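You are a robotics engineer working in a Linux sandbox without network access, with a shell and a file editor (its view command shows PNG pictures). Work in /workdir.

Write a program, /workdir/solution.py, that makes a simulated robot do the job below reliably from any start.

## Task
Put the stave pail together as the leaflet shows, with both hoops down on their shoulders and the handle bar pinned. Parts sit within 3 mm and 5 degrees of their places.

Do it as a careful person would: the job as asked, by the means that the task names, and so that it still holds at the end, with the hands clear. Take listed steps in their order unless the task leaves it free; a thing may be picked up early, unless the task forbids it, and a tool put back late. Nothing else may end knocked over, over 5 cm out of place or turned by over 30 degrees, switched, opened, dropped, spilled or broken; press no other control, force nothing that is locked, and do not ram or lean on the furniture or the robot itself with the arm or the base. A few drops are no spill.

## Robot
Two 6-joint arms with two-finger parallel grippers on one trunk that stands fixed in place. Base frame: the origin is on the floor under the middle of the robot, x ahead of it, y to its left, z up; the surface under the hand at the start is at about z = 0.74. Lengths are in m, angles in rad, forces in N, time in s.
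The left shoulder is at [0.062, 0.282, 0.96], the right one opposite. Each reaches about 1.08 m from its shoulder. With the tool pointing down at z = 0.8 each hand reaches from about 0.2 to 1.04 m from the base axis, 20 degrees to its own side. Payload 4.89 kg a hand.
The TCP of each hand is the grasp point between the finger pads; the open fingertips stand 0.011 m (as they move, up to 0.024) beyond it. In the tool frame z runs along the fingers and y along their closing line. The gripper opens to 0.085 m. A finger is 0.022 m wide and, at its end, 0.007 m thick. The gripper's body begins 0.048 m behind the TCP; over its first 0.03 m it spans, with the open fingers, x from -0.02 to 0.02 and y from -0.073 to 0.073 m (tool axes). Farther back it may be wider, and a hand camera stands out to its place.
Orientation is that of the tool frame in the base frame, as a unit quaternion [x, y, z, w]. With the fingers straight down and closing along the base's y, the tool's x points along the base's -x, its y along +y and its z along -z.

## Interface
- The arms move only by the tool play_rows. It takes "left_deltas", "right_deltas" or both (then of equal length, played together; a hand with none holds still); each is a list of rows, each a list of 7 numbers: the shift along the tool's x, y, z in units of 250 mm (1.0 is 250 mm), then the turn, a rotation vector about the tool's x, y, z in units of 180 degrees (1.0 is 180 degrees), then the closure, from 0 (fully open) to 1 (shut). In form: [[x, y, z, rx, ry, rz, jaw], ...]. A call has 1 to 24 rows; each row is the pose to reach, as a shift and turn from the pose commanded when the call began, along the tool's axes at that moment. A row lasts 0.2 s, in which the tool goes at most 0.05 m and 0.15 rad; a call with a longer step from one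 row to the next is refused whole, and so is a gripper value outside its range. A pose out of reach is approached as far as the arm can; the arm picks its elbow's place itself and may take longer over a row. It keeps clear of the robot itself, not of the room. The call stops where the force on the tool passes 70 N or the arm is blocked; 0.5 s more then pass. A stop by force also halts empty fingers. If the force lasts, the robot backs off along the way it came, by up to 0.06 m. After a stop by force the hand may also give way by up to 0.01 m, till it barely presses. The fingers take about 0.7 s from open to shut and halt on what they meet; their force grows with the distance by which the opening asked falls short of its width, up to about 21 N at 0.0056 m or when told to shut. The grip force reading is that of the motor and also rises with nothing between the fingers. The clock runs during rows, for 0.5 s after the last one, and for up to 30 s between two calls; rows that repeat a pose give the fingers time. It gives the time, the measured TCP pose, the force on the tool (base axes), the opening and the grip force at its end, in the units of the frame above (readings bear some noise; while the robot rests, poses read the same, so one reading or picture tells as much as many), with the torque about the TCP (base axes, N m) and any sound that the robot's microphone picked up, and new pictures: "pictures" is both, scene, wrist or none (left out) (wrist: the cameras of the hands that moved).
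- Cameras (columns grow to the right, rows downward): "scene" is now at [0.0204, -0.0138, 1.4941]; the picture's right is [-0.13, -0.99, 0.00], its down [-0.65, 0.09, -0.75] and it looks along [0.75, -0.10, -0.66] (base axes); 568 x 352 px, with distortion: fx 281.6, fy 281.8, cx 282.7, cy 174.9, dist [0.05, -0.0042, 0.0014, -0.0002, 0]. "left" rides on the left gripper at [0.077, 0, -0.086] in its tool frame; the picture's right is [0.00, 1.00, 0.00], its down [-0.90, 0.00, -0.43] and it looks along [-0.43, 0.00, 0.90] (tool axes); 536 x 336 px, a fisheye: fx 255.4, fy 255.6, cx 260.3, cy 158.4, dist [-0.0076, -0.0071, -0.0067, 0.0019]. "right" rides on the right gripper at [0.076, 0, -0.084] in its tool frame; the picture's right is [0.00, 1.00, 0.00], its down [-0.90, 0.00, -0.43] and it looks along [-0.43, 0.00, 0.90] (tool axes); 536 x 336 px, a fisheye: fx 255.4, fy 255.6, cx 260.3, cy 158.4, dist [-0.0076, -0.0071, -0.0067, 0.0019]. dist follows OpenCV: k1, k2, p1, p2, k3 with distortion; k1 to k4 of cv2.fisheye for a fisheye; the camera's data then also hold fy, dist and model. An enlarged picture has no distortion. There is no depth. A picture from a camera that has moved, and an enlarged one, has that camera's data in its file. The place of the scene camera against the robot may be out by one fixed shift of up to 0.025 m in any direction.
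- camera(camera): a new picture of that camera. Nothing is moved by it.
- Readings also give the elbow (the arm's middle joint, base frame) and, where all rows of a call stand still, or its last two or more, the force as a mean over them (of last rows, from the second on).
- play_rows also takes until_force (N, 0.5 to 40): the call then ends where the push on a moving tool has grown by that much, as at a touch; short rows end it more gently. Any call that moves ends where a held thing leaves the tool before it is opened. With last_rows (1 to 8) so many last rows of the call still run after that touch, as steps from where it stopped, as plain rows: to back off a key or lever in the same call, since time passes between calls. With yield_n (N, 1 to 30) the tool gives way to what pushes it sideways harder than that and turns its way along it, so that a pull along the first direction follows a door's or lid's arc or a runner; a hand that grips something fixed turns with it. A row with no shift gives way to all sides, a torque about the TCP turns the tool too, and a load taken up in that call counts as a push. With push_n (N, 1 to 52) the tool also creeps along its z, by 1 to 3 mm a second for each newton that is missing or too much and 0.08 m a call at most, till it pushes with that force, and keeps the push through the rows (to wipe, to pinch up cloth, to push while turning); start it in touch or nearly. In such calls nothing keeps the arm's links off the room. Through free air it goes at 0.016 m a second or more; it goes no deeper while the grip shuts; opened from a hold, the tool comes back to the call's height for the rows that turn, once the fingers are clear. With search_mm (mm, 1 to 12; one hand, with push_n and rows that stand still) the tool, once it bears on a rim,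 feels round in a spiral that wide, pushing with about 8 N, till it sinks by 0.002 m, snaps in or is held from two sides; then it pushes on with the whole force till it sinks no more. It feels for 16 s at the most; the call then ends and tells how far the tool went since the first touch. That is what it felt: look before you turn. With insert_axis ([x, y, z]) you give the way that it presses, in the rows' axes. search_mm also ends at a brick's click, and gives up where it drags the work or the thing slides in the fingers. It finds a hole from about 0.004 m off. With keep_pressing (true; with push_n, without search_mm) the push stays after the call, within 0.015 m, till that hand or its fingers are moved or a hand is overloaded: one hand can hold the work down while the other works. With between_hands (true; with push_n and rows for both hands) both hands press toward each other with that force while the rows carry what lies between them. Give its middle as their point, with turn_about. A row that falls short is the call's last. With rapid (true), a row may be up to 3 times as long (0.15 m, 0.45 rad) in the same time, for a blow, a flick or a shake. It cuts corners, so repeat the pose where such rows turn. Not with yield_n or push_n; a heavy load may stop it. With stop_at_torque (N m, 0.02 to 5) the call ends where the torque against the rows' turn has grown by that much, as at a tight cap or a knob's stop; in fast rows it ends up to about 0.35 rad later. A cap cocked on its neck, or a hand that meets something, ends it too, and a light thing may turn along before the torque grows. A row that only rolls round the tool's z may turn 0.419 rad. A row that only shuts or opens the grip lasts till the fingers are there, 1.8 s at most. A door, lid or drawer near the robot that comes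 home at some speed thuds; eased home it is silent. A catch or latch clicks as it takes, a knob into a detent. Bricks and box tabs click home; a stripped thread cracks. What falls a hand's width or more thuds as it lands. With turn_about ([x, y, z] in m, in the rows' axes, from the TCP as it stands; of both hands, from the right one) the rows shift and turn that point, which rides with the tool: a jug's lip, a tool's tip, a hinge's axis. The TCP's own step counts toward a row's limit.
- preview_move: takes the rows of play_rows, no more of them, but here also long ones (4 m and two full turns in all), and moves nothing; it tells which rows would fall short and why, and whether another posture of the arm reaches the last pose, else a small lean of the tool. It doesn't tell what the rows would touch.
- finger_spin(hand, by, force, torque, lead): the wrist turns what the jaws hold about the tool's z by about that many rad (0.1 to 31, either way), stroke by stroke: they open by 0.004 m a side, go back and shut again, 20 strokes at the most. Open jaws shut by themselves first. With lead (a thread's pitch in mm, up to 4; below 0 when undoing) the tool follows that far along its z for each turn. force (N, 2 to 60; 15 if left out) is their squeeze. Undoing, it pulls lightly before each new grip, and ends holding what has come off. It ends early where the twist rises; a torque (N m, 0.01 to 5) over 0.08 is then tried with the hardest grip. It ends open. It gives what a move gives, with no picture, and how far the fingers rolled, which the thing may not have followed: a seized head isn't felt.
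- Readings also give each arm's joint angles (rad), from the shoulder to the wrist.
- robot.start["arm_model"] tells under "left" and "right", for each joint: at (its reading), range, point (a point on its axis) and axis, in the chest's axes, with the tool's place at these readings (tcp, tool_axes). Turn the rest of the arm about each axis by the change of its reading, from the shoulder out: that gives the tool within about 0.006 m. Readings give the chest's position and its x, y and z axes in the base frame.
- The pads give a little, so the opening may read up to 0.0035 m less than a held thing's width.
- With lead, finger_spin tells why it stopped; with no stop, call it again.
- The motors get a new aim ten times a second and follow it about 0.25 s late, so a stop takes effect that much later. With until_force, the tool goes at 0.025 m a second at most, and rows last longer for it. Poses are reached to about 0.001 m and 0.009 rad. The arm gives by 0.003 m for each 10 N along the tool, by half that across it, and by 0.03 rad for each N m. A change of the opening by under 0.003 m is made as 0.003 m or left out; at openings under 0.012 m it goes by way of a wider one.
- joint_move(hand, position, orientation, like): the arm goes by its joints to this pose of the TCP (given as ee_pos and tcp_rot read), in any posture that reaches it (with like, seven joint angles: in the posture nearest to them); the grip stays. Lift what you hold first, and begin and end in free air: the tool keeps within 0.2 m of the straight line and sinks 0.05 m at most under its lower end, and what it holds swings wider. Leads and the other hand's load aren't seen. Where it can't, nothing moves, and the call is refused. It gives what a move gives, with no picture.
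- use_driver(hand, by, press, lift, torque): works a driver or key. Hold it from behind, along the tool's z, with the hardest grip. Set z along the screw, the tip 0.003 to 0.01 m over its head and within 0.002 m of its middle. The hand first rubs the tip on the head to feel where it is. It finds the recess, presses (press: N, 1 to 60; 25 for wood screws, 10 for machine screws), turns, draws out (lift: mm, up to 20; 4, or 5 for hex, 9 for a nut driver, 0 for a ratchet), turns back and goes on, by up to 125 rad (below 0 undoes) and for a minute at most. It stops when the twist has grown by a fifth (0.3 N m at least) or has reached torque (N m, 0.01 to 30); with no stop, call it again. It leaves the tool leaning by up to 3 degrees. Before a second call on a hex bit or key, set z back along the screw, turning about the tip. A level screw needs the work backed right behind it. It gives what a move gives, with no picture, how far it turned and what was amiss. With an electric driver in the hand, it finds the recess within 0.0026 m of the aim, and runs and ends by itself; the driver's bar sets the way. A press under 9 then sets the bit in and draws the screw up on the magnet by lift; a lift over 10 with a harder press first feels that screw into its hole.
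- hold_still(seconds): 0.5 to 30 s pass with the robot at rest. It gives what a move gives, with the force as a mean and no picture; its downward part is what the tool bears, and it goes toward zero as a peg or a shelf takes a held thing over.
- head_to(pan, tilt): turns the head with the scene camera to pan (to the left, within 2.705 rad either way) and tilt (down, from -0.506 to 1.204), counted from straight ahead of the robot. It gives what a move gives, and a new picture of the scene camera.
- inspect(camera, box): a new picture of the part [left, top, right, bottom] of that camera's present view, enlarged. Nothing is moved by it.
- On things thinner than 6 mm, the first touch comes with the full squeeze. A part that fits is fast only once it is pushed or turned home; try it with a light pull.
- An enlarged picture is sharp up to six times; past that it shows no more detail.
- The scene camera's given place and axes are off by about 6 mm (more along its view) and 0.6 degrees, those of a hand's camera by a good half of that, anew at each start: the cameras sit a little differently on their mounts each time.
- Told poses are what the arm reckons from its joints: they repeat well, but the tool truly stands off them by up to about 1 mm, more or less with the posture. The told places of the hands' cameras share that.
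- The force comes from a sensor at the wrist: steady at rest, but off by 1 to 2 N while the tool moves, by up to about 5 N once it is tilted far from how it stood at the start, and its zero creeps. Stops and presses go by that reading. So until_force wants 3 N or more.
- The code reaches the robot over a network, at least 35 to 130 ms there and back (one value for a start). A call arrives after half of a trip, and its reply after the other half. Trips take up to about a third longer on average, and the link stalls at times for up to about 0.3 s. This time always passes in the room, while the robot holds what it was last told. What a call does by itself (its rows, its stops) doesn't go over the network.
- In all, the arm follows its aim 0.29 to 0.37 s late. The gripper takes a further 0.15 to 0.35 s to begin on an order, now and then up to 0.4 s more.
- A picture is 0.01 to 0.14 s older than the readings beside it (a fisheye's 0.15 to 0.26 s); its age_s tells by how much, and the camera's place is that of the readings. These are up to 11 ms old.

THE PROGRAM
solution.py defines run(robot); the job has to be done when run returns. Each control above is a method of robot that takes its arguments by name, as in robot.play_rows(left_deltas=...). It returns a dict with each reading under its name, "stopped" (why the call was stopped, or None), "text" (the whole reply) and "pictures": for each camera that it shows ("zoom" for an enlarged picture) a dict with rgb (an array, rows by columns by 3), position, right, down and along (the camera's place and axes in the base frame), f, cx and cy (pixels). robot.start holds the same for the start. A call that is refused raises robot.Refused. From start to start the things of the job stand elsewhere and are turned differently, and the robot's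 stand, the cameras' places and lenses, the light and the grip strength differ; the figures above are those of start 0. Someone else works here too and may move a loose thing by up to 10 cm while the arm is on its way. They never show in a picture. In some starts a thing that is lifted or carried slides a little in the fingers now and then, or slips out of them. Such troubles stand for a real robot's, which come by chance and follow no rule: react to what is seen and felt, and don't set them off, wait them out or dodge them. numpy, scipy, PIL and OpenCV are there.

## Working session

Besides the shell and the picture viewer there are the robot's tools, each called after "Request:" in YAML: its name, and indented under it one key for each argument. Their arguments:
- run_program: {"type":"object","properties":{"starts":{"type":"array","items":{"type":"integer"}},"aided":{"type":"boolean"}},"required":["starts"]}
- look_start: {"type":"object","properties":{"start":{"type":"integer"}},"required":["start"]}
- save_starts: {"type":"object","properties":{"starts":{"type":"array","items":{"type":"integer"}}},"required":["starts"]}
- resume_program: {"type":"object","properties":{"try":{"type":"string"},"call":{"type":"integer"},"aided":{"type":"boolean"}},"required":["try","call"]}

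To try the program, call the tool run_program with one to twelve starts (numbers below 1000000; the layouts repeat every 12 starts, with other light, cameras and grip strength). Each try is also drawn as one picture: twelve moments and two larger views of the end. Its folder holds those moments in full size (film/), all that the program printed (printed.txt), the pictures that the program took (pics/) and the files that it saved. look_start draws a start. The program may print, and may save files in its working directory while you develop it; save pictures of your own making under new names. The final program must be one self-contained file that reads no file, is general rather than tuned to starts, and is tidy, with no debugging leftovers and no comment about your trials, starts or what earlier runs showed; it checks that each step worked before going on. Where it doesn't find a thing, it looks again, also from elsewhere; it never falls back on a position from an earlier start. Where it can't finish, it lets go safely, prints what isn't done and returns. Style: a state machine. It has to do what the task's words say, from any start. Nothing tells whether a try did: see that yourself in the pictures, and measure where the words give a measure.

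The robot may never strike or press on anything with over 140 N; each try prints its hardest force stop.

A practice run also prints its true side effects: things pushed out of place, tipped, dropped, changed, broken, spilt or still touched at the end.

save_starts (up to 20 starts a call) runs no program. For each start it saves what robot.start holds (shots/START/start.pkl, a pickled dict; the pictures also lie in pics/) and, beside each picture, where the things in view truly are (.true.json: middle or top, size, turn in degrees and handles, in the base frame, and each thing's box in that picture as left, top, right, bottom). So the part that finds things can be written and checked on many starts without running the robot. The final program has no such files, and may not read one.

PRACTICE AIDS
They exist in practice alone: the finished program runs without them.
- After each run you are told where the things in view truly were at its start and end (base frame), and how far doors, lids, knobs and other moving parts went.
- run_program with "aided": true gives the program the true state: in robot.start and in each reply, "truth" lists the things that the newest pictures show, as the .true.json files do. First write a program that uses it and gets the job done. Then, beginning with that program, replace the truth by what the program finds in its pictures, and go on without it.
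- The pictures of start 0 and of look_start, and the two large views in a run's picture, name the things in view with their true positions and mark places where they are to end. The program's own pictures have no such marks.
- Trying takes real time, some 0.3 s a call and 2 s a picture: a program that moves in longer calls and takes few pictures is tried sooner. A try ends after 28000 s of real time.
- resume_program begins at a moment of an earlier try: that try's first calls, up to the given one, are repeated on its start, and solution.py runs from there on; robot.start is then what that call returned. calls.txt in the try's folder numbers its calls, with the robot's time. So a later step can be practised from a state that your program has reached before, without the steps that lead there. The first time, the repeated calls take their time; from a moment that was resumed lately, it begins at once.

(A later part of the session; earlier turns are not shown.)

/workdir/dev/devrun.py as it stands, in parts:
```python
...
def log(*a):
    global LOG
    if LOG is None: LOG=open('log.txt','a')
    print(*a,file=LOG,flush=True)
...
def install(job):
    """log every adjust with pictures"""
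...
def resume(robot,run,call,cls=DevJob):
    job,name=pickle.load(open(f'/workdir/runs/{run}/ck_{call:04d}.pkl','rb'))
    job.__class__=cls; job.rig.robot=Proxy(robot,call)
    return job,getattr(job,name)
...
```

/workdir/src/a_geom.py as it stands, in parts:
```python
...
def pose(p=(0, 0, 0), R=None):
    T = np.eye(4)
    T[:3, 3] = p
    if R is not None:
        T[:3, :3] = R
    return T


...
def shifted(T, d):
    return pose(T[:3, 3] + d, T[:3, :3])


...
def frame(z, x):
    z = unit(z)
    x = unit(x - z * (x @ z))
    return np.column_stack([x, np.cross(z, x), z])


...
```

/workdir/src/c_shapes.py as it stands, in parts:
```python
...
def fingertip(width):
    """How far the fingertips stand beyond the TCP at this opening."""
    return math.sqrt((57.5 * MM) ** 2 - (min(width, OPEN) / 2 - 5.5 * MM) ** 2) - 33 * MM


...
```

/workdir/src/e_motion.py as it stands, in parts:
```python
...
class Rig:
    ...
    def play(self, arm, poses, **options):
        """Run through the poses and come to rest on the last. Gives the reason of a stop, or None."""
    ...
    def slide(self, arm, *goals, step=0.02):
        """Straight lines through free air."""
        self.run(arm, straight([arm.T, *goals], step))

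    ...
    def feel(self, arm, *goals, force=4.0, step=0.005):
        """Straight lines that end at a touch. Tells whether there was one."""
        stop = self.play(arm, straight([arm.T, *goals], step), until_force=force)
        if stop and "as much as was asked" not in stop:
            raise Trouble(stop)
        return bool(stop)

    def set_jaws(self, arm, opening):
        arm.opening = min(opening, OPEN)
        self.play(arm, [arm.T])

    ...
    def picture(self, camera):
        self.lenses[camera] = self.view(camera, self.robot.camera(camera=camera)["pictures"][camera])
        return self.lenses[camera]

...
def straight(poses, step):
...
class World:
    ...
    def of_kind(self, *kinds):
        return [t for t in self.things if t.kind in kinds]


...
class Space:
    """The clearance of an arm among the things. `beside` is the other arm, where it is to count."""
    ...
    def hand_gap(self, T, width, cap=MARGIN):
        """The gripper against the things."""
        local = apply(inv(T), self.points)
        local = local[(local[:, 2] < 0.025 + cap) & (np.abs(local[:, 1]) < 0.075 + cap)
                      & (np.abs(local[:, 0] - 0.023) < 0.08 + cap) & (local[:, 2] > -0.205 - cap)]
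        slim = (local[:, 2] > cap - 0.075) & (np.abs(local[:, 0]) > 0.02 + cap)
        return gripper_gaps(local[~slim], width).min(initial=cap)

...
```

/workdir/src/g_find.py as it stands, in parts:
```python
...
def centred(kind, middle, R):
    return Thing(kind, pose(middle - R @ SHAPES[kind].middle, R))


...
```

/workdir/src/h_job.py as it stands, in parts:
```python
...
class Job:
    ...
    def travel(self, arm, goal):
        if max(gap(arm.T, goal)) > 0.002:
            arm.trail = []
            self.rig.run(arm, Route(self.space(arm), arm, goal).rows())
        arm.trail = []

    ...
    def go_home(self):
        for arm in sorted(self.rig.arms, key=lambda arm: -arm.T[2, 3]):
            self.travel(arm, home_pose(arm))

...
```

View /workdir/v/a.png

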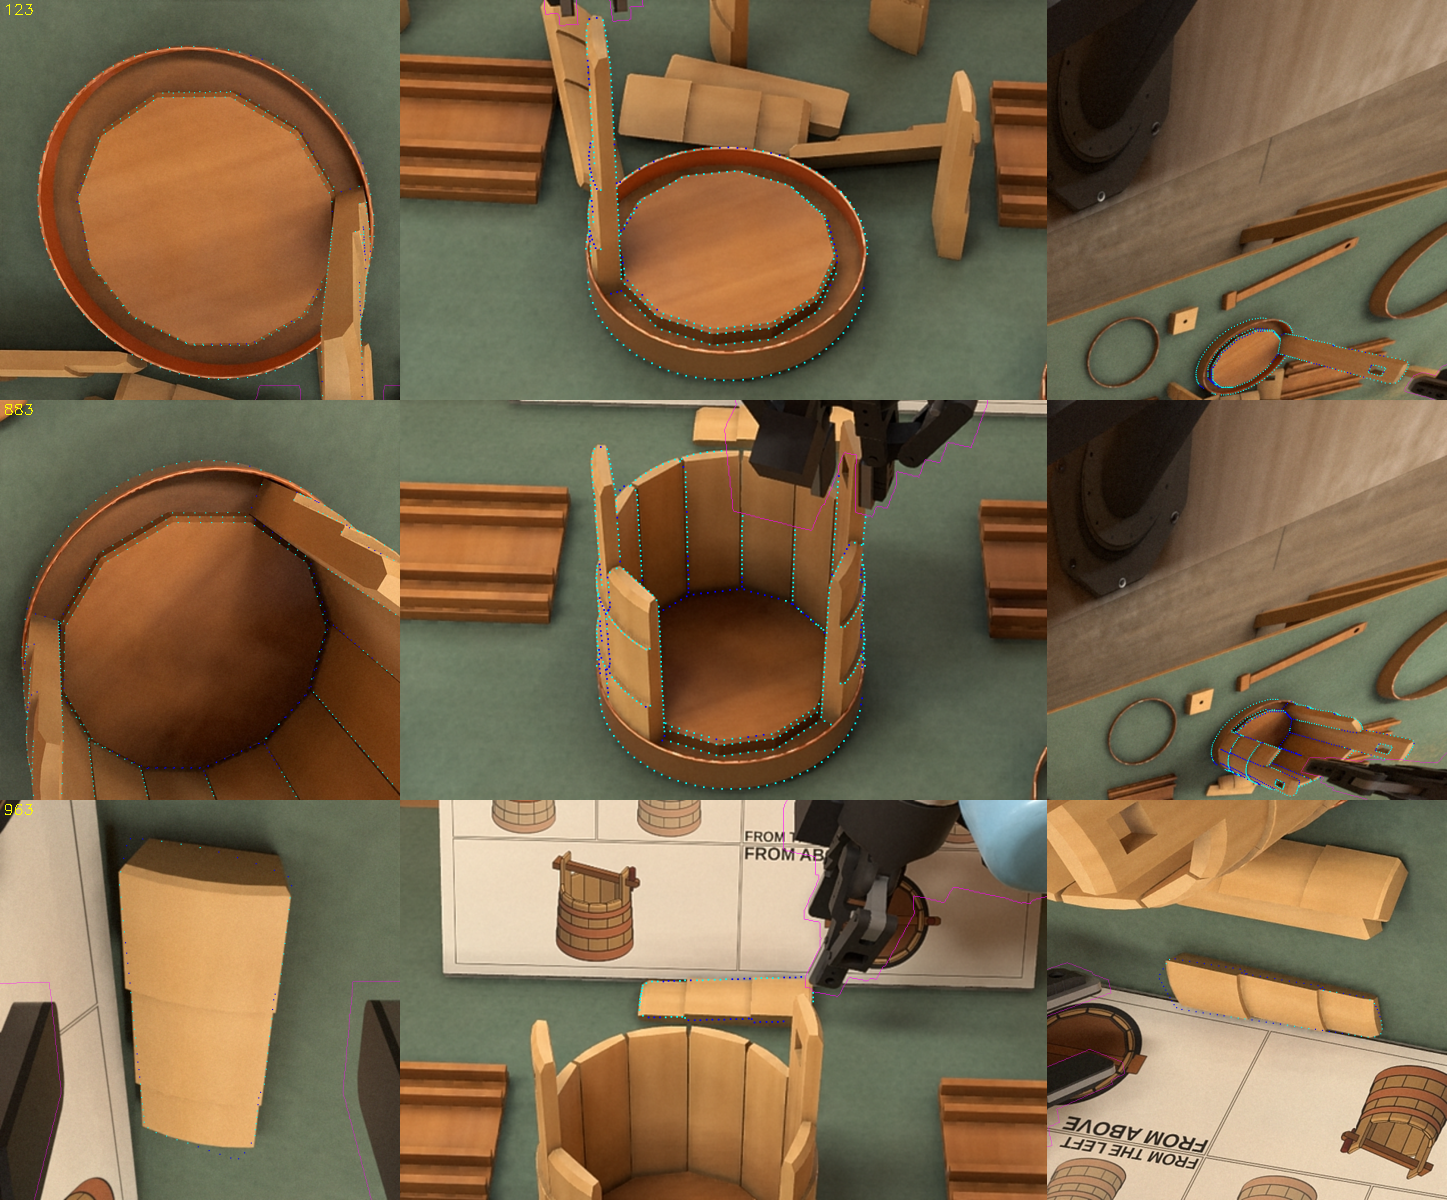

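```bash
cd /workdir; grep -c shove runs/030*/log.txt; grep "^\[\|OFF" runs/030_start24/log.txt | head -24 | cut -c1-150
cat > solution.py <<'E'
import sys; sys.path.insert(0,'/workdir/dev')
from devrun import *
def tr(job,near):
    job.rig.picture('scene'); return [(t['name'],t['centre'],t['yaw'],t['tilt']) for t in job.rig.robot.truth if np.linalg.norm(np.array(t['centre'])-near)<0.09]
def run(robot):
    job,state=resume(robot,'030_start24',CALL); install(job)
    rig=job.rig; w=job.world; job.go_home()
    c=np.array([0.859,-0.025,0.748]); log(tr(job,c))
    st=min(w.of_kind('short'),key=lambda t:np.linalg.norm(t.middle-[0.884,-0.072,0.79])); st.T=centred('short',c,frame(EY,-EX)).T
    arm=rig.arms[1]; rig.set_jaws(arm,0.0)
    T=pose([0.855,-0.025,0.756+fingertip(0)],rot(math.pi/2*EZ)@rot(0.0*EY)@DOWN)
    T=min((pose(T[:3,3],rot(a*EZ)@DOWN) for a in (0,math.pi/2,-math.pi/2,math.pi)),key=lambda T:-Space(w,[st]).hand_gap(T,0.0))
    log('gap',Space(w,[st]).hand_gap(T,0.0),T[:3,:3].round(1))
    job.travel(arm,shifted(T,0.06*EZ)); rig.slide(arm,shifted(T,0.015*EZ))
    log('touch',rig.feel(arm,shifted(T,-0.01*EZ),force=3,step=0.002),arm.T[:3,3],arm.force,tr(job,c))
    for k in range(3):
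        r=rig.play(arm,straight([arm.T,shifted(arm.T,-0.015*EX)],0.004),push_n=4)
        log('drag',r,arm.T[:3,3],arm.force,tr(job,c))
    rig.slide(arm,shifted(arm.T,0.06*EZ)); log('up',tr(job,c))
E
```

```text
runs/030_start24/log.txt:0
runs/030_start25/log.txt:0
runs/030_start28/log.txt:2
runs/030_start30/log.txt:1
[0] t=0 cpu=0 survey 
   OFF [('short', [0.796, -0.153, 0.753], 90, 5)]
[65] t=118 cpu=51 clear_site 
[65] t=118 cpu=53 pick left pin [ 0.806 -0.033  0.747] final=True cost=0.1 along=[-0.97 -0.   -0.26] closing=[0. 1. 0.] z=47 open=34 park=True
[77] t=134 cpu=54 park 
[86] t=152 cpu=55 clear_site 
[86] t=152 cpu=55 choose 
[86] t=152 cpu=55 pick left long [0.793 0.071 0.829] final=True cost=1.7 along=[ 0.  0. -1.] closing=[-0. -1. -0.] z=165 open=30 park=False
[98] t=166 cpu=57 carry 
[103] t=172 cpu=57 set_stave slot 6
[109] t=178 cpu=58 inspect 
   OFF [('short', [0.796, -0.153, 0.753], 90, 5)]
[112] t=178 cpu=58 choose 
[112] t=178 cpu=58 pick right long [ 0.845 -0.19   0.745] final=False cost=6.9 along=[0.   0.97 0.26] closing=[1. 0. 0.] z=49 open=60 park=False
[124] t=196 cpu=60 hand_over 
[138] t=217 cpu=61 carry 
[143] t=224 cpu=62 set_stave slot 0
[149] t=230 cpu=62 inspect 
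   OFF [('short', [0.796, -0.153, 0.753], 90, 5), ('short', [0.859, -0.025, 0.748], 90, 67)]
[152] t=230 cpu=63 choose 
[152] t=230 cpu=68 pick right short [ 0.722 -0.298  0.808] final=True cost=0.4 along=[ 0.26  0.   -0.97] closing=[-0. -1. -0.] z=119 open=30 park=Fals
[163] t=249 cpu=69 carry 
[169] t=259 cpu=69 set_stave slot 7
[174] t=267 cpu=70 carry 
```

```bash
cd /workdir; cat solution.py; wc -l src/*.py; ls runs | tail -20
```

```text
import sys; sys.path.insert(0,'/workdir/dev')
from devrun import *
def tr(job,near):
    job.rig.picture('scene'); return [(t['name'],t['centre'],t['yaw'],t['tilt']) for t in job.rig.robot.truth if np.linalg.norm(np.array(t['centre'])-near)<0.09]
def run(robot):
    job,state=resume(robot,'030_start24',CALL); install(job)
    rig=job.rig; w=job.world; job.go_home()
    c=np.array([0.859,-0.025,0.748]); log(tr(job,c))
    st=min(w.of_kind('short'),key=lambda t:np.linalg.norm(t.middle-[0.884,-0.072,0.79])); st.T=centred('short',c,frame(EY,-EX)).T
    arm=rig.arms[1]; rig.set_jaws(arm,0.0)
    T=pose([0.855,-0.025,0.756+fingertip(0)],rot(math.pi/2*EZ)@rot(0.0*EY)@DOWN)
    T=min((pose(T[:3,3],rot(a*EZ)@DOWN) for a in (0,math.pi/2,-math.pi/2,math.pi)),key=lambda T:-Space(w,[st]).hand_gap(T,0.0))
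    log('gap',Space(w,[st]).hand_gap(T,0.0),T[:3,:3].round(1))
    job.travel(arm,shifted(T,0.06*EZ)); rig.slide(arm,shifted(T,0.015*EZ))
    log('touch',rig.feel(arm,shifted(T,-0.01*EZ),force=3,step=0.002),arm.T[:3,3],arm.force,tr(job,c))
    for k in range(3):
        r=rig.play(arm,straight([arm.T,shifted(arm.T,-0.015*EX)],0.004),push_n=4)
        log('drag',r,arm.T[:3,3],arm.force,tr(job,c))
    rig.slide(arm,shifted(arm.T,0.06*EZ)); log('up',tr(job,c))
   167 src/a_geom.py
    97 src/b_camera.py
   315 src/c_shapes.py
   271 src/d_fit.py
   330 src/e_motion.py
   437 src/f_grasp.py
   365 src/g_find.py
   703 src/h_job.py
  2685 total
017_start10
018_start10
019_start10
020_start10
021_start10
022_start10
023_start10
024_start10
025_start10
026_start10
027_start14
027_start17
027_start20
027_start22
028_start20
029_start22
030_start24
030_start25
030_start28
030_start30
```

```bash
cd /workdir; sed -i "s/CALL/152/" solution.py; cat src/h_job.py | head -380
```

```text
from g_find import *  # dev

# --------------------------------------------------------------------- pail

LONG_SLOTS, FAR_SLOTS, NEAR_SLOTS = (0, 6), (7, 8, 9, 10, 11), (1, 2, 3, 4, 5)
STEPS = [("long", LONG_SLOTS), ("short", FAR_SLOTS), ("short", NEAR_SLOTS),
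         ("wide", ("wide",)), ("narrow", ("narrow",)), ("bar", ("bar",)), ("pin", ("pin",))]
NAMES = {"bottom": "bottom", "short": "short stave", "long": "long stave", "wide": "wide hoop", "narrow": "narrow hoop",
         "bar": "handle bar", "pin": "pin"}
STAVE_TOP = FLOOR + STAVE_LENGTH["short"]
HOOP_Z = {"wide": FLOOR + SHOULDERS[0], "narrow": FLOOR + SHOULDERS[1]}
BAR_Y = STAVE_RADII[2] + 0.8 * MM + BAR_NECK


class Pail:
    """The bottom and the parts put on it so far. The bottom's y points to the left long stave."""

    def __init__(self, bottom):
        bottom.T = pose(bottom.T[:3, 3], rot(wrap(yaw_of(bottom.T), FACET) * EZ))
        self.bottom = bottom
        self.parts = {}

    def take_stock(self, world):
        """Count as fitted just those things that are at a place in the pail."""
        self.parts = {}
        for kind, slots in STEPS[:-1]:
            for slot, thing in itertools.product(slots, world.of_kind(kind)):
                off = thing.middle - apply(self.place(slot), thing.shape.middle)
                if np.linalg.norm(off * [1, 1, 0.1 if kind in HOOPS else 1]) < 8 * MM and (kind not in STAVE_LENGTH or gap(thing.T, self.place(slot))[1] < 0.2):
                    self.parts[slot] = thing
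        for pin in world.of_kind("pin") if "bar" in self.parts else []:
            if gap(pin.T, self.place("pin"))[0] < 5 * MM:
                self.parts["pin"] = pin

    def imagined(self, world, shift):
        """The world without its loose parts, and with the pail built on the bottom after it has moved by the shift."""
        future = copy.copy(world)
        future.things = [t for t in world.things if t.kind not in NAMES] + [self.bottom.at(shifted(self.bottom.T, shift))]
        future.things += [Thing(kind, shifted(self.place(slot), shift)) for kind, slots in STEPS[:-1] for slot in slots]
        return future

    @property
    def score(self):
        """How well the last pictures bore the pail out as a whole."""
        return sum(t.score * t.visible for t in self.members) / (sum(t.visible for t in self.members) + 1)

    @property
    def between_steps(self):
        return len(self.parts) in itertools.accumulate(len(slots) for _, slots in STEPS)

    @property
    def members(self):
        return [self.bottom, *self.parts.values()]

    @property
    def points(self):
        return np.vstack([t.skin[::60] for t in self.members])

    def landmarks(self, kind):
        """What a hand's camera should take in to line up a part of this kind."""
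        if kind in STAVE_LENGTH:
            return self.bottom.skin[::200]
        if kind == "pin":
            return apply(self.parts["bar"].T, cuboid((0.03, BAR_END), (-0.02, 0.02), (0,)))
        return apply(self.bottom.T, layers((polygon(STAVE_RADII[2], 12), STAVE_TOP), (polygon(STAVE_RADII[2], 2, math.pi / 2), 0.19)))

    def next_step(self):
        for kind, slots in STEPS:
            free = [slot for slot in slots if slot not in self.parts]
            if free:
                return kind, free
        return None, []

    def place(self, slot):
        """Where the part for a slot is to end."""
        T = self.bottom.T
        if slot in HOOPS:
            return T @ pose(HOOP_Z[slot] * EZ)
        if slot == "bar":
            return T @ pose([0, BAR_Y, FLOOR + EYE_Z], rot(-math.pi / 2 * EZ))
        if slot == "pin":
            return pose(apply(self.parts["bar"].T, BAR_HOLE * EX) + (BAR_SIDE / 2 - PIN_SHAFT) * EZ, T[:3, :3])
        return T @ turned(slot * FACET * EZ) @ pose([0, APOTHEM + 0.4 * MM, FLOOR])

    @property
    def staves(self):
        return {slot: part for slot, part in self.parts.items() if part.kind in STAVE_LENGTH}

    def stray(self, slot):
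        """How far a part is from its place: at its middle, or about half of that at a stave's top or a hoop's rim."""
        part, place = self.parts[slot], self.place(slot)
        middle = part.middle - apply(place, part.shape.middle)
        if part.kind in HOOPS:
            return max(abs(middle[2]), 0.55 * (abs(middle[2]) + HOOPS[slot][0] * min(tilt_of(part.T), math.pi - tilt_of(part.T))))
        top = middle + (part.T - place)[:3, 2] * part.shape.middle[2]
        return max(np.linalg.norm(middle), 0.55 * np.linalg.norm(top))

    @property
    def unknowns(self):
        """The pail may have been nudged as a whole, and the bar may have slid in it."""
        bar = [part for part in self.members if part.kind == "bar"]
        return [Unknown(group, NUDGED) for group in ([part for part in self.members if part not in bar], bar) if group]

    def bar_pose(self):
        """The bar's place, in line with the holes as they now stand."""
        T = self.place("bar")
        left, right = (apply(self.parts[slot].T, np.array([0, 5 * MM, EYE_Z])) for slot in LONG_SLOTS)
        along = unit(right - left)
        return pose(left + along * (along @ (T[:3, 3] - left)), frame(along, T[:3, 2])[:, [2, 1, 0]] * [1, -1, 1])

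    def stave_seats(self, slot, free):
        T = self.place(slot)
        hover = T @ pose(19 * MM * EZ)
        beside = [self.parts.get((slot + side) % FACETS) for side in (1, -1)]
        cost = 3.0 * (all(beside) and len(free) > 1) + 1.0 * (not any(p and p.kind == "long" for p in beside))
        cost += 0.7 * (not any(beside))
        starts = [(hover @ pose([0, 0.025, 0.006]), 0.4), (hover @ pose(0.115 * EZ), 0.8)]
        if not any(beside):
            starts.append((hover @ pose(0.012 * EZ), 0.0))
        for side, part in zip((1, -1), beside):
            if any(beside) and not part:
                starts.append((self.place(slot + 0.5 * side) @ pose(0.027 * EZ), 0.0))
        return [Seat(slot, [start, hover, T], cost + extra) for start, extra in starts]

    def seats(self, kind, free):
        if kind in STAVE_LENGTH:
            return [seat for slot in free for seat in self.stave_seats(slot, free)]
        T = self.place(kind)
        if kind == "bar":
            travel = BAR_END - BAR_Y + STAVE_RADII[2]
            ends = [T, T @ turned(math.pi * EX)]
            return [Seat(kind, [end @ pose(-(travel + back) * EX) for back in (0.015, 0.004)] + [end]) for end in ends]
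        ends = [T @ turned(k * math.pi / 12 * EZ) for k in range(24)]
        if kind == "pin":
            return [Seat(kind, [shifted(end, (PIN_SHAFT + up) * EZ) for up in (0.02, 0.004)] + [end]) for end in ends]
        height = HOOPS[kind][1]
        heights = [FLOOR + STAVE_LENGTH["long"] + 0.012, STAVE_TOP + 0.004, STAVE_TOP + 0.0035 + PINCH[kind] - height]
        ends += [end @ pose(height * EZ, rot(math.pi * EX)) for end in ends]
        return [Seat(kind, [shifted(end, (z - HOOP_Z[kind]) * EZ) for z in heights]) for end in ends]


# ------------------------------------------------------------- state machine

IN_HAND = (0.004, 0.0005, 0.004, 0.02, 0.08, 0.02)
LYING = (0.004, 0.004, 0.001, 0.01, 0.01, 0.08)
NUDGED = (0.004, 0.004, 1e-6, 1e-6, 1e-6, 0.03)
LEANING = (0.001, 0.0005, 0.0003, 0.04, 0.012, 0.02)
RESTING = (0.001, 0.001, 0.001, 0.004, 0.004, 0.001)
ASTRAY, ASKEW = 2.0 * MM, 3.0 * MM
RETRIES, SETBACKS, MENDINGS, CLEARINGS, MOST_STATES = 5, 6, 8, 16, 700

# From where a hand's camera surveys the table: ahead of its middle, to the hand's side of it, yaw and tilt.
LOOKOUTS = [(-0.30, 0.40, 0, 0), (-0.30, 0.10, 0, 0), (-0.12, 0.02, 0, 0), (-0.08, 0.24, 0, 0.1), (-0.08, 0.45, 0, 0.1),
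            (0.06, 0.38, 0, 0.1), (0.04, 0.16, 0, 0.15), (-0.02, 0.10, 1.3, 0), (-0.22, 0.10, 1.3, 0), (0.0, 0.30, 2.6, 0),
            (-0.20, 0.42, -1.5, 0), (0.04, 0.42, -1.5, 0), (0.0, 0.18, -1.5, 0)]
TALLEST = 0.26


class Job:
    """Each state is a method that does one step and gives the next state."""

    def __init__(self, robot):
        self.rig, self.world, self.pail = Rig(robot), World(), None
        self.plan = self.arm = self.slot = self.way = self.helper = None
        self.after_parking = None
        self.retries = self.setbacks = self.mendings = self.clearings = self.progress = 0

    def run(self):
        state = self.survey
        for _ in range(MOST_STATES):
            try:
                state = state()
            except Trouble as trouble:
                state = self.setback(state, trouble)
            if not state:
                return
        self.abandon()

    def setback(self, state, trouble):
        print(f"{state.__name__}: {trouble}")
        self.setbacks += 1
        return self.recover if self.setbacks < SETBACKS + 4 else self.abandon

    def retry(self, reason):
        """Back the load out the way it came, to line it up anew."""
        self.retries += 1
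        if self.retries > RETRIES:
            raise Trouble(reason)
        print(f"Once more: {reason}")
        arm, other = self.arm, self.rig.other(self.arm)
        if arm.trail:
            self.rig.withdraw(arm, *arm.trail[::-1])
        if other.load:
            self.release(other)
            self.make_room(arm)
        return self.carry

    # ---- moving

    def space(self, arm):
        return Space(self.world, [arm.load], self.rig.other(arm))

    def travel(self, arm, goal):
        if max(gap(arm.T, goal)) > 0.002:
            arm.trail = []
            self.rig.run(arm, Route(self.space(arm), arm, goal).rows())
        arm.trail = []

    def make_room(self, arm):
        other = self.rig.other(arm)
        self.travel(other, home_pose(other))

    def go_home(self):
        for arm in sorted(self.rig.arms, key=lambda arm: -arm.T[2, 3]):
            self.travel(arm, home_pose(arm))

    def stand_off(self, arm, T, direction, distances):
        """The first pose along a direction that is well clear of the things, else the farthest that can be had."""
        space, best = self.space(arm), shifted(T, distances[0] * direction)
        carried = apply(arm.grip, arm.load.shape.sparse) if arm.load else None
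        width = arm.width if arm.load else arm.opening
        before = -math.inf
        for distance in distances:
            goal = shifted(T, distance * direction)
            clearance = space.gaps(arm.kin, arm.joints(goal), width, carried)[0][0]
            if not arm.reaches(goal) or clearance < min(before - MM, 5 * MM):
                break
            best, before = goal, clearance
            if clearance > 0.016:
                break
        return best

    def grasp(self, arm, thing, grasp):
        T, opening = thing.T @ grasp.T, arm.opening
        self.rig.slide(arm, backed(T, gap(arm.T, T)[0]), backed(T, 0.022))
        if self.rig.feel(arm, T, force=6):
            raise Trouble(f"the fingers met something on the way to the {NAMES[thing.kind]}")
        self.rig.set_jaws(arm, 0.0)
        if abs(arm.width - grasp.width) > 3 * MM:
            self.rig.set_jaws(arm, opening)
            raise Trouble(f"the fingers did not close on the {NAMES[thing.kind]}")
        arm.load, arm.grip = thing, inv(grasp.T)

    def release(self, arm, play=RELEASE):
        arm.load = None
        self.rig.set_jaws(arm, arm.width + play)
        self.rig.withdraw(arm, self.stand_off(arm, arm.T, -arm.T[:3, 2], (0.04, 0.06, 0.09, 0.12)))

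    def take_hold(self, hold):
        """Grip a part of the pail where it stands."""
        arm, part = hold.arm, hold.thing
        arm.opening = hold.opening
        T = part.T @ hold.grasp.T
        self.travel(arm, self.stand_off(arm, T, -T[:3, 2], (0.04, 0.08, 0.12)))
        self.measure_pail(self.look(arm, part.skin[::20], self.pail.points))
        self.grasp(arm, part, hold.grasp)

    def set_upright(self, arm):
        slot = next(slot for slot, part in self.pail.parts.items() if part is arm.load)
        self.rig.feel(arm, arm.holding(self.pail.place(slot)), force=12)

    # ---- looking

    def tour(self, aside):
        """Pictures from above, by each hand in turn. Until they are read, all the room below counts as filled."""
        world, views = self.world, []
        lid = min(world.table_z + TALLEST, min(arm.T[2, 3] for arm in self.rig.arms) - 0.04)
        world.clutter = layers((lattice(world.table, 0.012), lid))
        for arm in self.rig.arms:
            self.make_room(arm)
            arm.opening = OPEN
            for ahead, out, yaw, tilt in LOOKOUTS:
                x, y = world.table.mean(0) + [ahead + aside, (out + aside) * arm.kin.sign]
                T = pose([x, y, world.table_z + TALLEST + 0.08], rot((yaw + 10 * aside) * arm.kin.sign * EZ) @ rot(-tilt * EY) @ DOWN)
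                if arm.reaches(T) and self.space(arm).gaps(arm.kin, arm.joints(T), OPEN)[0][0] > 0.015:
                    self.travel(arm, T)
                    views.append(self.rig.picture(arm.side))
        self.go_home()
        return views

    def look(self, arm, points, context=np.zeros((0, 3))):
        """Enlarged views of the points from all cameras; the far ones take in the context too."""
        wide = np.vstack([points, context])
        return self.rig.zoom(arm.side, points) + self.rig.zoom("scene", wide) + self.rig.zoom(self.rig.other(arm).side, wide)

    def measure_loose(self, arm, thing):
        world = self.world
        views, others = self.look(arm, thing.skin[::20]), [t for t in world.things if t is not thing]
        spread = np.minimum(LYING, freedom(world, thing))
        adjust([Unknown([thing], spread)], views, others, camera="jitter")
        other_way = right_way_round(world, thing, views, others)
        if gap(other_way.T, thing.T)[1] > 1:
            thing.T, thing.score = other_way.T, other_way.score
        if thing.score < SEEN:
            raise Trouble(f"the {NAMES[thing.kind]} is not where it should be")
        if thing.kind in ("bar", "pin"):
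            fit_lengthwise(thing, views, others, spread)

    def held(self, arm):
        return Unknown([arm.load], IN_HAND, arm.T @ pose(0.01 * EZ))

    def find_load(self, arm, views):
        """Find how the load lies in the hand, even if it has turned or slid there. Tells whether it is seen."""
        load, pads = arm.load, arm.T @ pose(0.01 * EZ)
        guesses = [load.at(load.T)]
        slips = [pose([0, 0, z], rot(turn * EY)) for z in (0, 0.008) for turn in (0, 0.12, -0.12, 0.3, -0.3, 0.55, -0.55, 0.9, -0.9)]
        slips += [turned(turn * axis) for axis in (EX, EZ) for turn in (0.3, -0.3)]
        others = [t for t in self.world.things if t is not load]
        if fit(guesses[0], views, others, COARSE[1:], IN_HAND, pads) < SURE + 0.1:
            guesses += [load.at(pads @ slip @ inv(pads) @ load.T) for slip in slips]
            for guess in guesses[1:]:
                fit(guess, views, others, COARSE, IN_HAND, pads)
        best = max(guesses, key=lambda guess: guess.score * guess.visible / (guess.visible + 20))
        if best.score > 0.3:
            load.T = best.T
            if load.kind in ("bar", "pin"):
                fit_lengthwise(load, views, others, IN_HAND, pads)
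            arm.grip = inv(arm.T) @ load.T
        return best.score > 0.3

    def measure_load(self, arm, with_pail=False):
        """Find how the load lies in the hand, and where the pail stands against it."""
        load, pail = arm.load, self.pail
        if with_pail:
            views = self.look(arm, np.vstack([load.skin[::20], pail.landmarks(load.kind)]), pail.points)
        else:
            views = self.look(arm, load.skin[::20])
        seen = self.find_load(arm, views)
        if with_pail:
            adjust([Unknown(pail.members, NUDGED)], views, self.world.things, (6, 4, 2.5))
        adjust([self.held(arm)] + (pail.unknowns if with_pail else []), views, self.world.things, FINE, "jitter")
        arm.grip = inv(arm.T) @ load.T
        if not seen or load.score < SEEN:
            raise Trouble(f"the {NAMES[load.kind]} is not seen in the hand")
        if with_pail and pail.score < FAINT:
            raise Trouble("the pail is not where it should be")

    def measure_bar(self):
        """Find the held bar, the stave that the other hand braces, and the rest of the pail."""
        arm, stave = self.arm, self.rig.other(self.arm).load
        views = self.look(arm, np.vstack([arm.load.skin[::20], stave.skin[::40]]), self.pail.points)
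        if not self.find_load(arm, views):
            raise Trouble("the handle bar is not seen in the hand")
        rest = [t for t in self.pail.members if t is not stave]
        adjust([self.held(arm), Unknown([stave], LEANING, stave.T), Unknown(rest, NUDGED)], views, self.world.things, FINE, "jitter")
        for hand in self.rig.arms:
            hand.grip = inv(hand.T) @ hand.load.T

    def is_down(self):
        load = self.arm.load
        off = load.middle - apply(self.pail.place(self.slot), load.shape.middle)
        return off[2] < 2.5 * MM and np.linalg.norm(off) < 5 * MM

    def measure_pail(self, views):
        """Find the pail, and then each of its parts by itself."""
        pail, things = self.pail, self.world.things
        adjust([Unknown(pail.members, NUDGED)], views, things, COARSE[1:], "jitter")
        if pail.score < FAINT:
            raise Trouble("the pail is not where it should be")
        for slot, stave in pail.staves.items():
            tries = []
            for lean in (0, 0.03, 0.06, 0.09, -0.02):
                stave.T = pail.place(slot) @ turned(lean * EX)
                tries.append((fit(stave, views, things, FINE, LEANING, stave.T) - 2 * abs(lean), stave.T))
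            stave.T = max(tries, key=lambda pair: pair[0])[1]
        if "bar" in pail.parts:
            fit_lengthwise(pail.parts["bar"], views, things, FREE)
        unknowns = [Unknown([t], LEANING, t.T) if t.kind in STAVE_LENGTH else Unknown([t], RESTING if t.kind in HOOPS else FREE)
                    for t in pail.parts.values()]
        adjust(unknowns + [Unknown([pail.bottom], FIXED)], views, things, FINE[1:], "jitter")

    # ---- planning

    def loose(self, *kinds):
        return [t for t in self.world.of_kind(*kinds) if t not in self.pail.members]

    def seats(self):
        kind, free = self.pail.next_step()
        seats = self.pail.seats(kind, free)
        if kind == "bar":
```

Request:
resume_program:
  try: "030_start24"
  call: 152
  aided: true

```text
start 24: the program ran to its end; ended at 254 s after 16 calls; force stops 0; side effects: none; picture: runs/031_start24/film.png
truly, at the start (base frame, m): pail bottom middle [0.66, 0.02, 0.754], turned -90.0 degrees; short stave middle [0.796, -0.153, 0.753], turned 1.0 degrees; short stave middle [0.624, -0.158, 0.8], turned -65.0 degrees; short stave middle [0.722, -0.298, 0.809], turned -59.0 degrees; long stave middle [0.845, -0.19, 0.746], turned -171.0 degrees; short stave middle [0.884, -0.072, 0.79], turned -71.0 degrees; short stave middle [0.808, -0.384, 0.8], turned 139.0 degrees; short stave middle [0.818, 0.128, 0.8], turned -122.0 degrees; short stave middle [0.823, 0.213, 0.8], turned 32.0 degrees; short stave middle [0.471, 0.234, 0.8], turned 58.0 degrees; long stave middle [0.793, 0.071, 0.829], turned 26.0 degrees; short stave middle [0.541, -0.077, 0.8], turned -48.0 degrees; short stave middle [0.75, 0.393, 0.8], turned -50.0 degrees; wide hoop middle [0.553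, 0.364, 0.752], turned 100.0 degrees; narrow hoop middle [0.545, -0.332, 0.747], turned 112.0 degrees; handle bar middle [0.535, 0.163, 0.747], turned 5.0 degrees
truly, at the end (base frame, m): pail bottom middle [0.66, 0.02, 0.754], turned -90.0 degrees; short stave middle [0.796, -0.153, 0.753], turned 1.0 degrees; short stave middle [0.624, -0.158, 0.8], turned -65.0 degrees; short stave middle [0.722, -0.298, 0.809], turned -59.0 degrees; long stave middle [0.659, 0.092, 0.843], turned -180.0 degrees; short stave middle [0.815, -0.025, 0.748], turned 3.0 degrees; short stave middle [0.808, -0.384, 0.8], turned 139.0 degrees; short stave middle [0.818, 0.128, 0.8], turned -122.0 degrees; short stave middle [0.823, 0.213, 0.8], turned 32.0 degrees; short stave middle [0.471, 0.234, 0.8], turned 58.0 degrees; long stave middle [0.66, -0.052, 0.843], turned 0.0 degrees; short stave middle [0.541, -0.077, 0.8], turned -48.0 degrees; short stave middle [0.75, 0.393, 0.8], turned -50.0 degrees; wide hoop middle [0.553, 0.364, 0.752], turned 100.0 degrees; narrow hoop middle [0.545, -0.332, 0.747], turned 112.0 degrees; handle bar middle [0.535, 0.163, 0.747], turned 5.0 degrees
```

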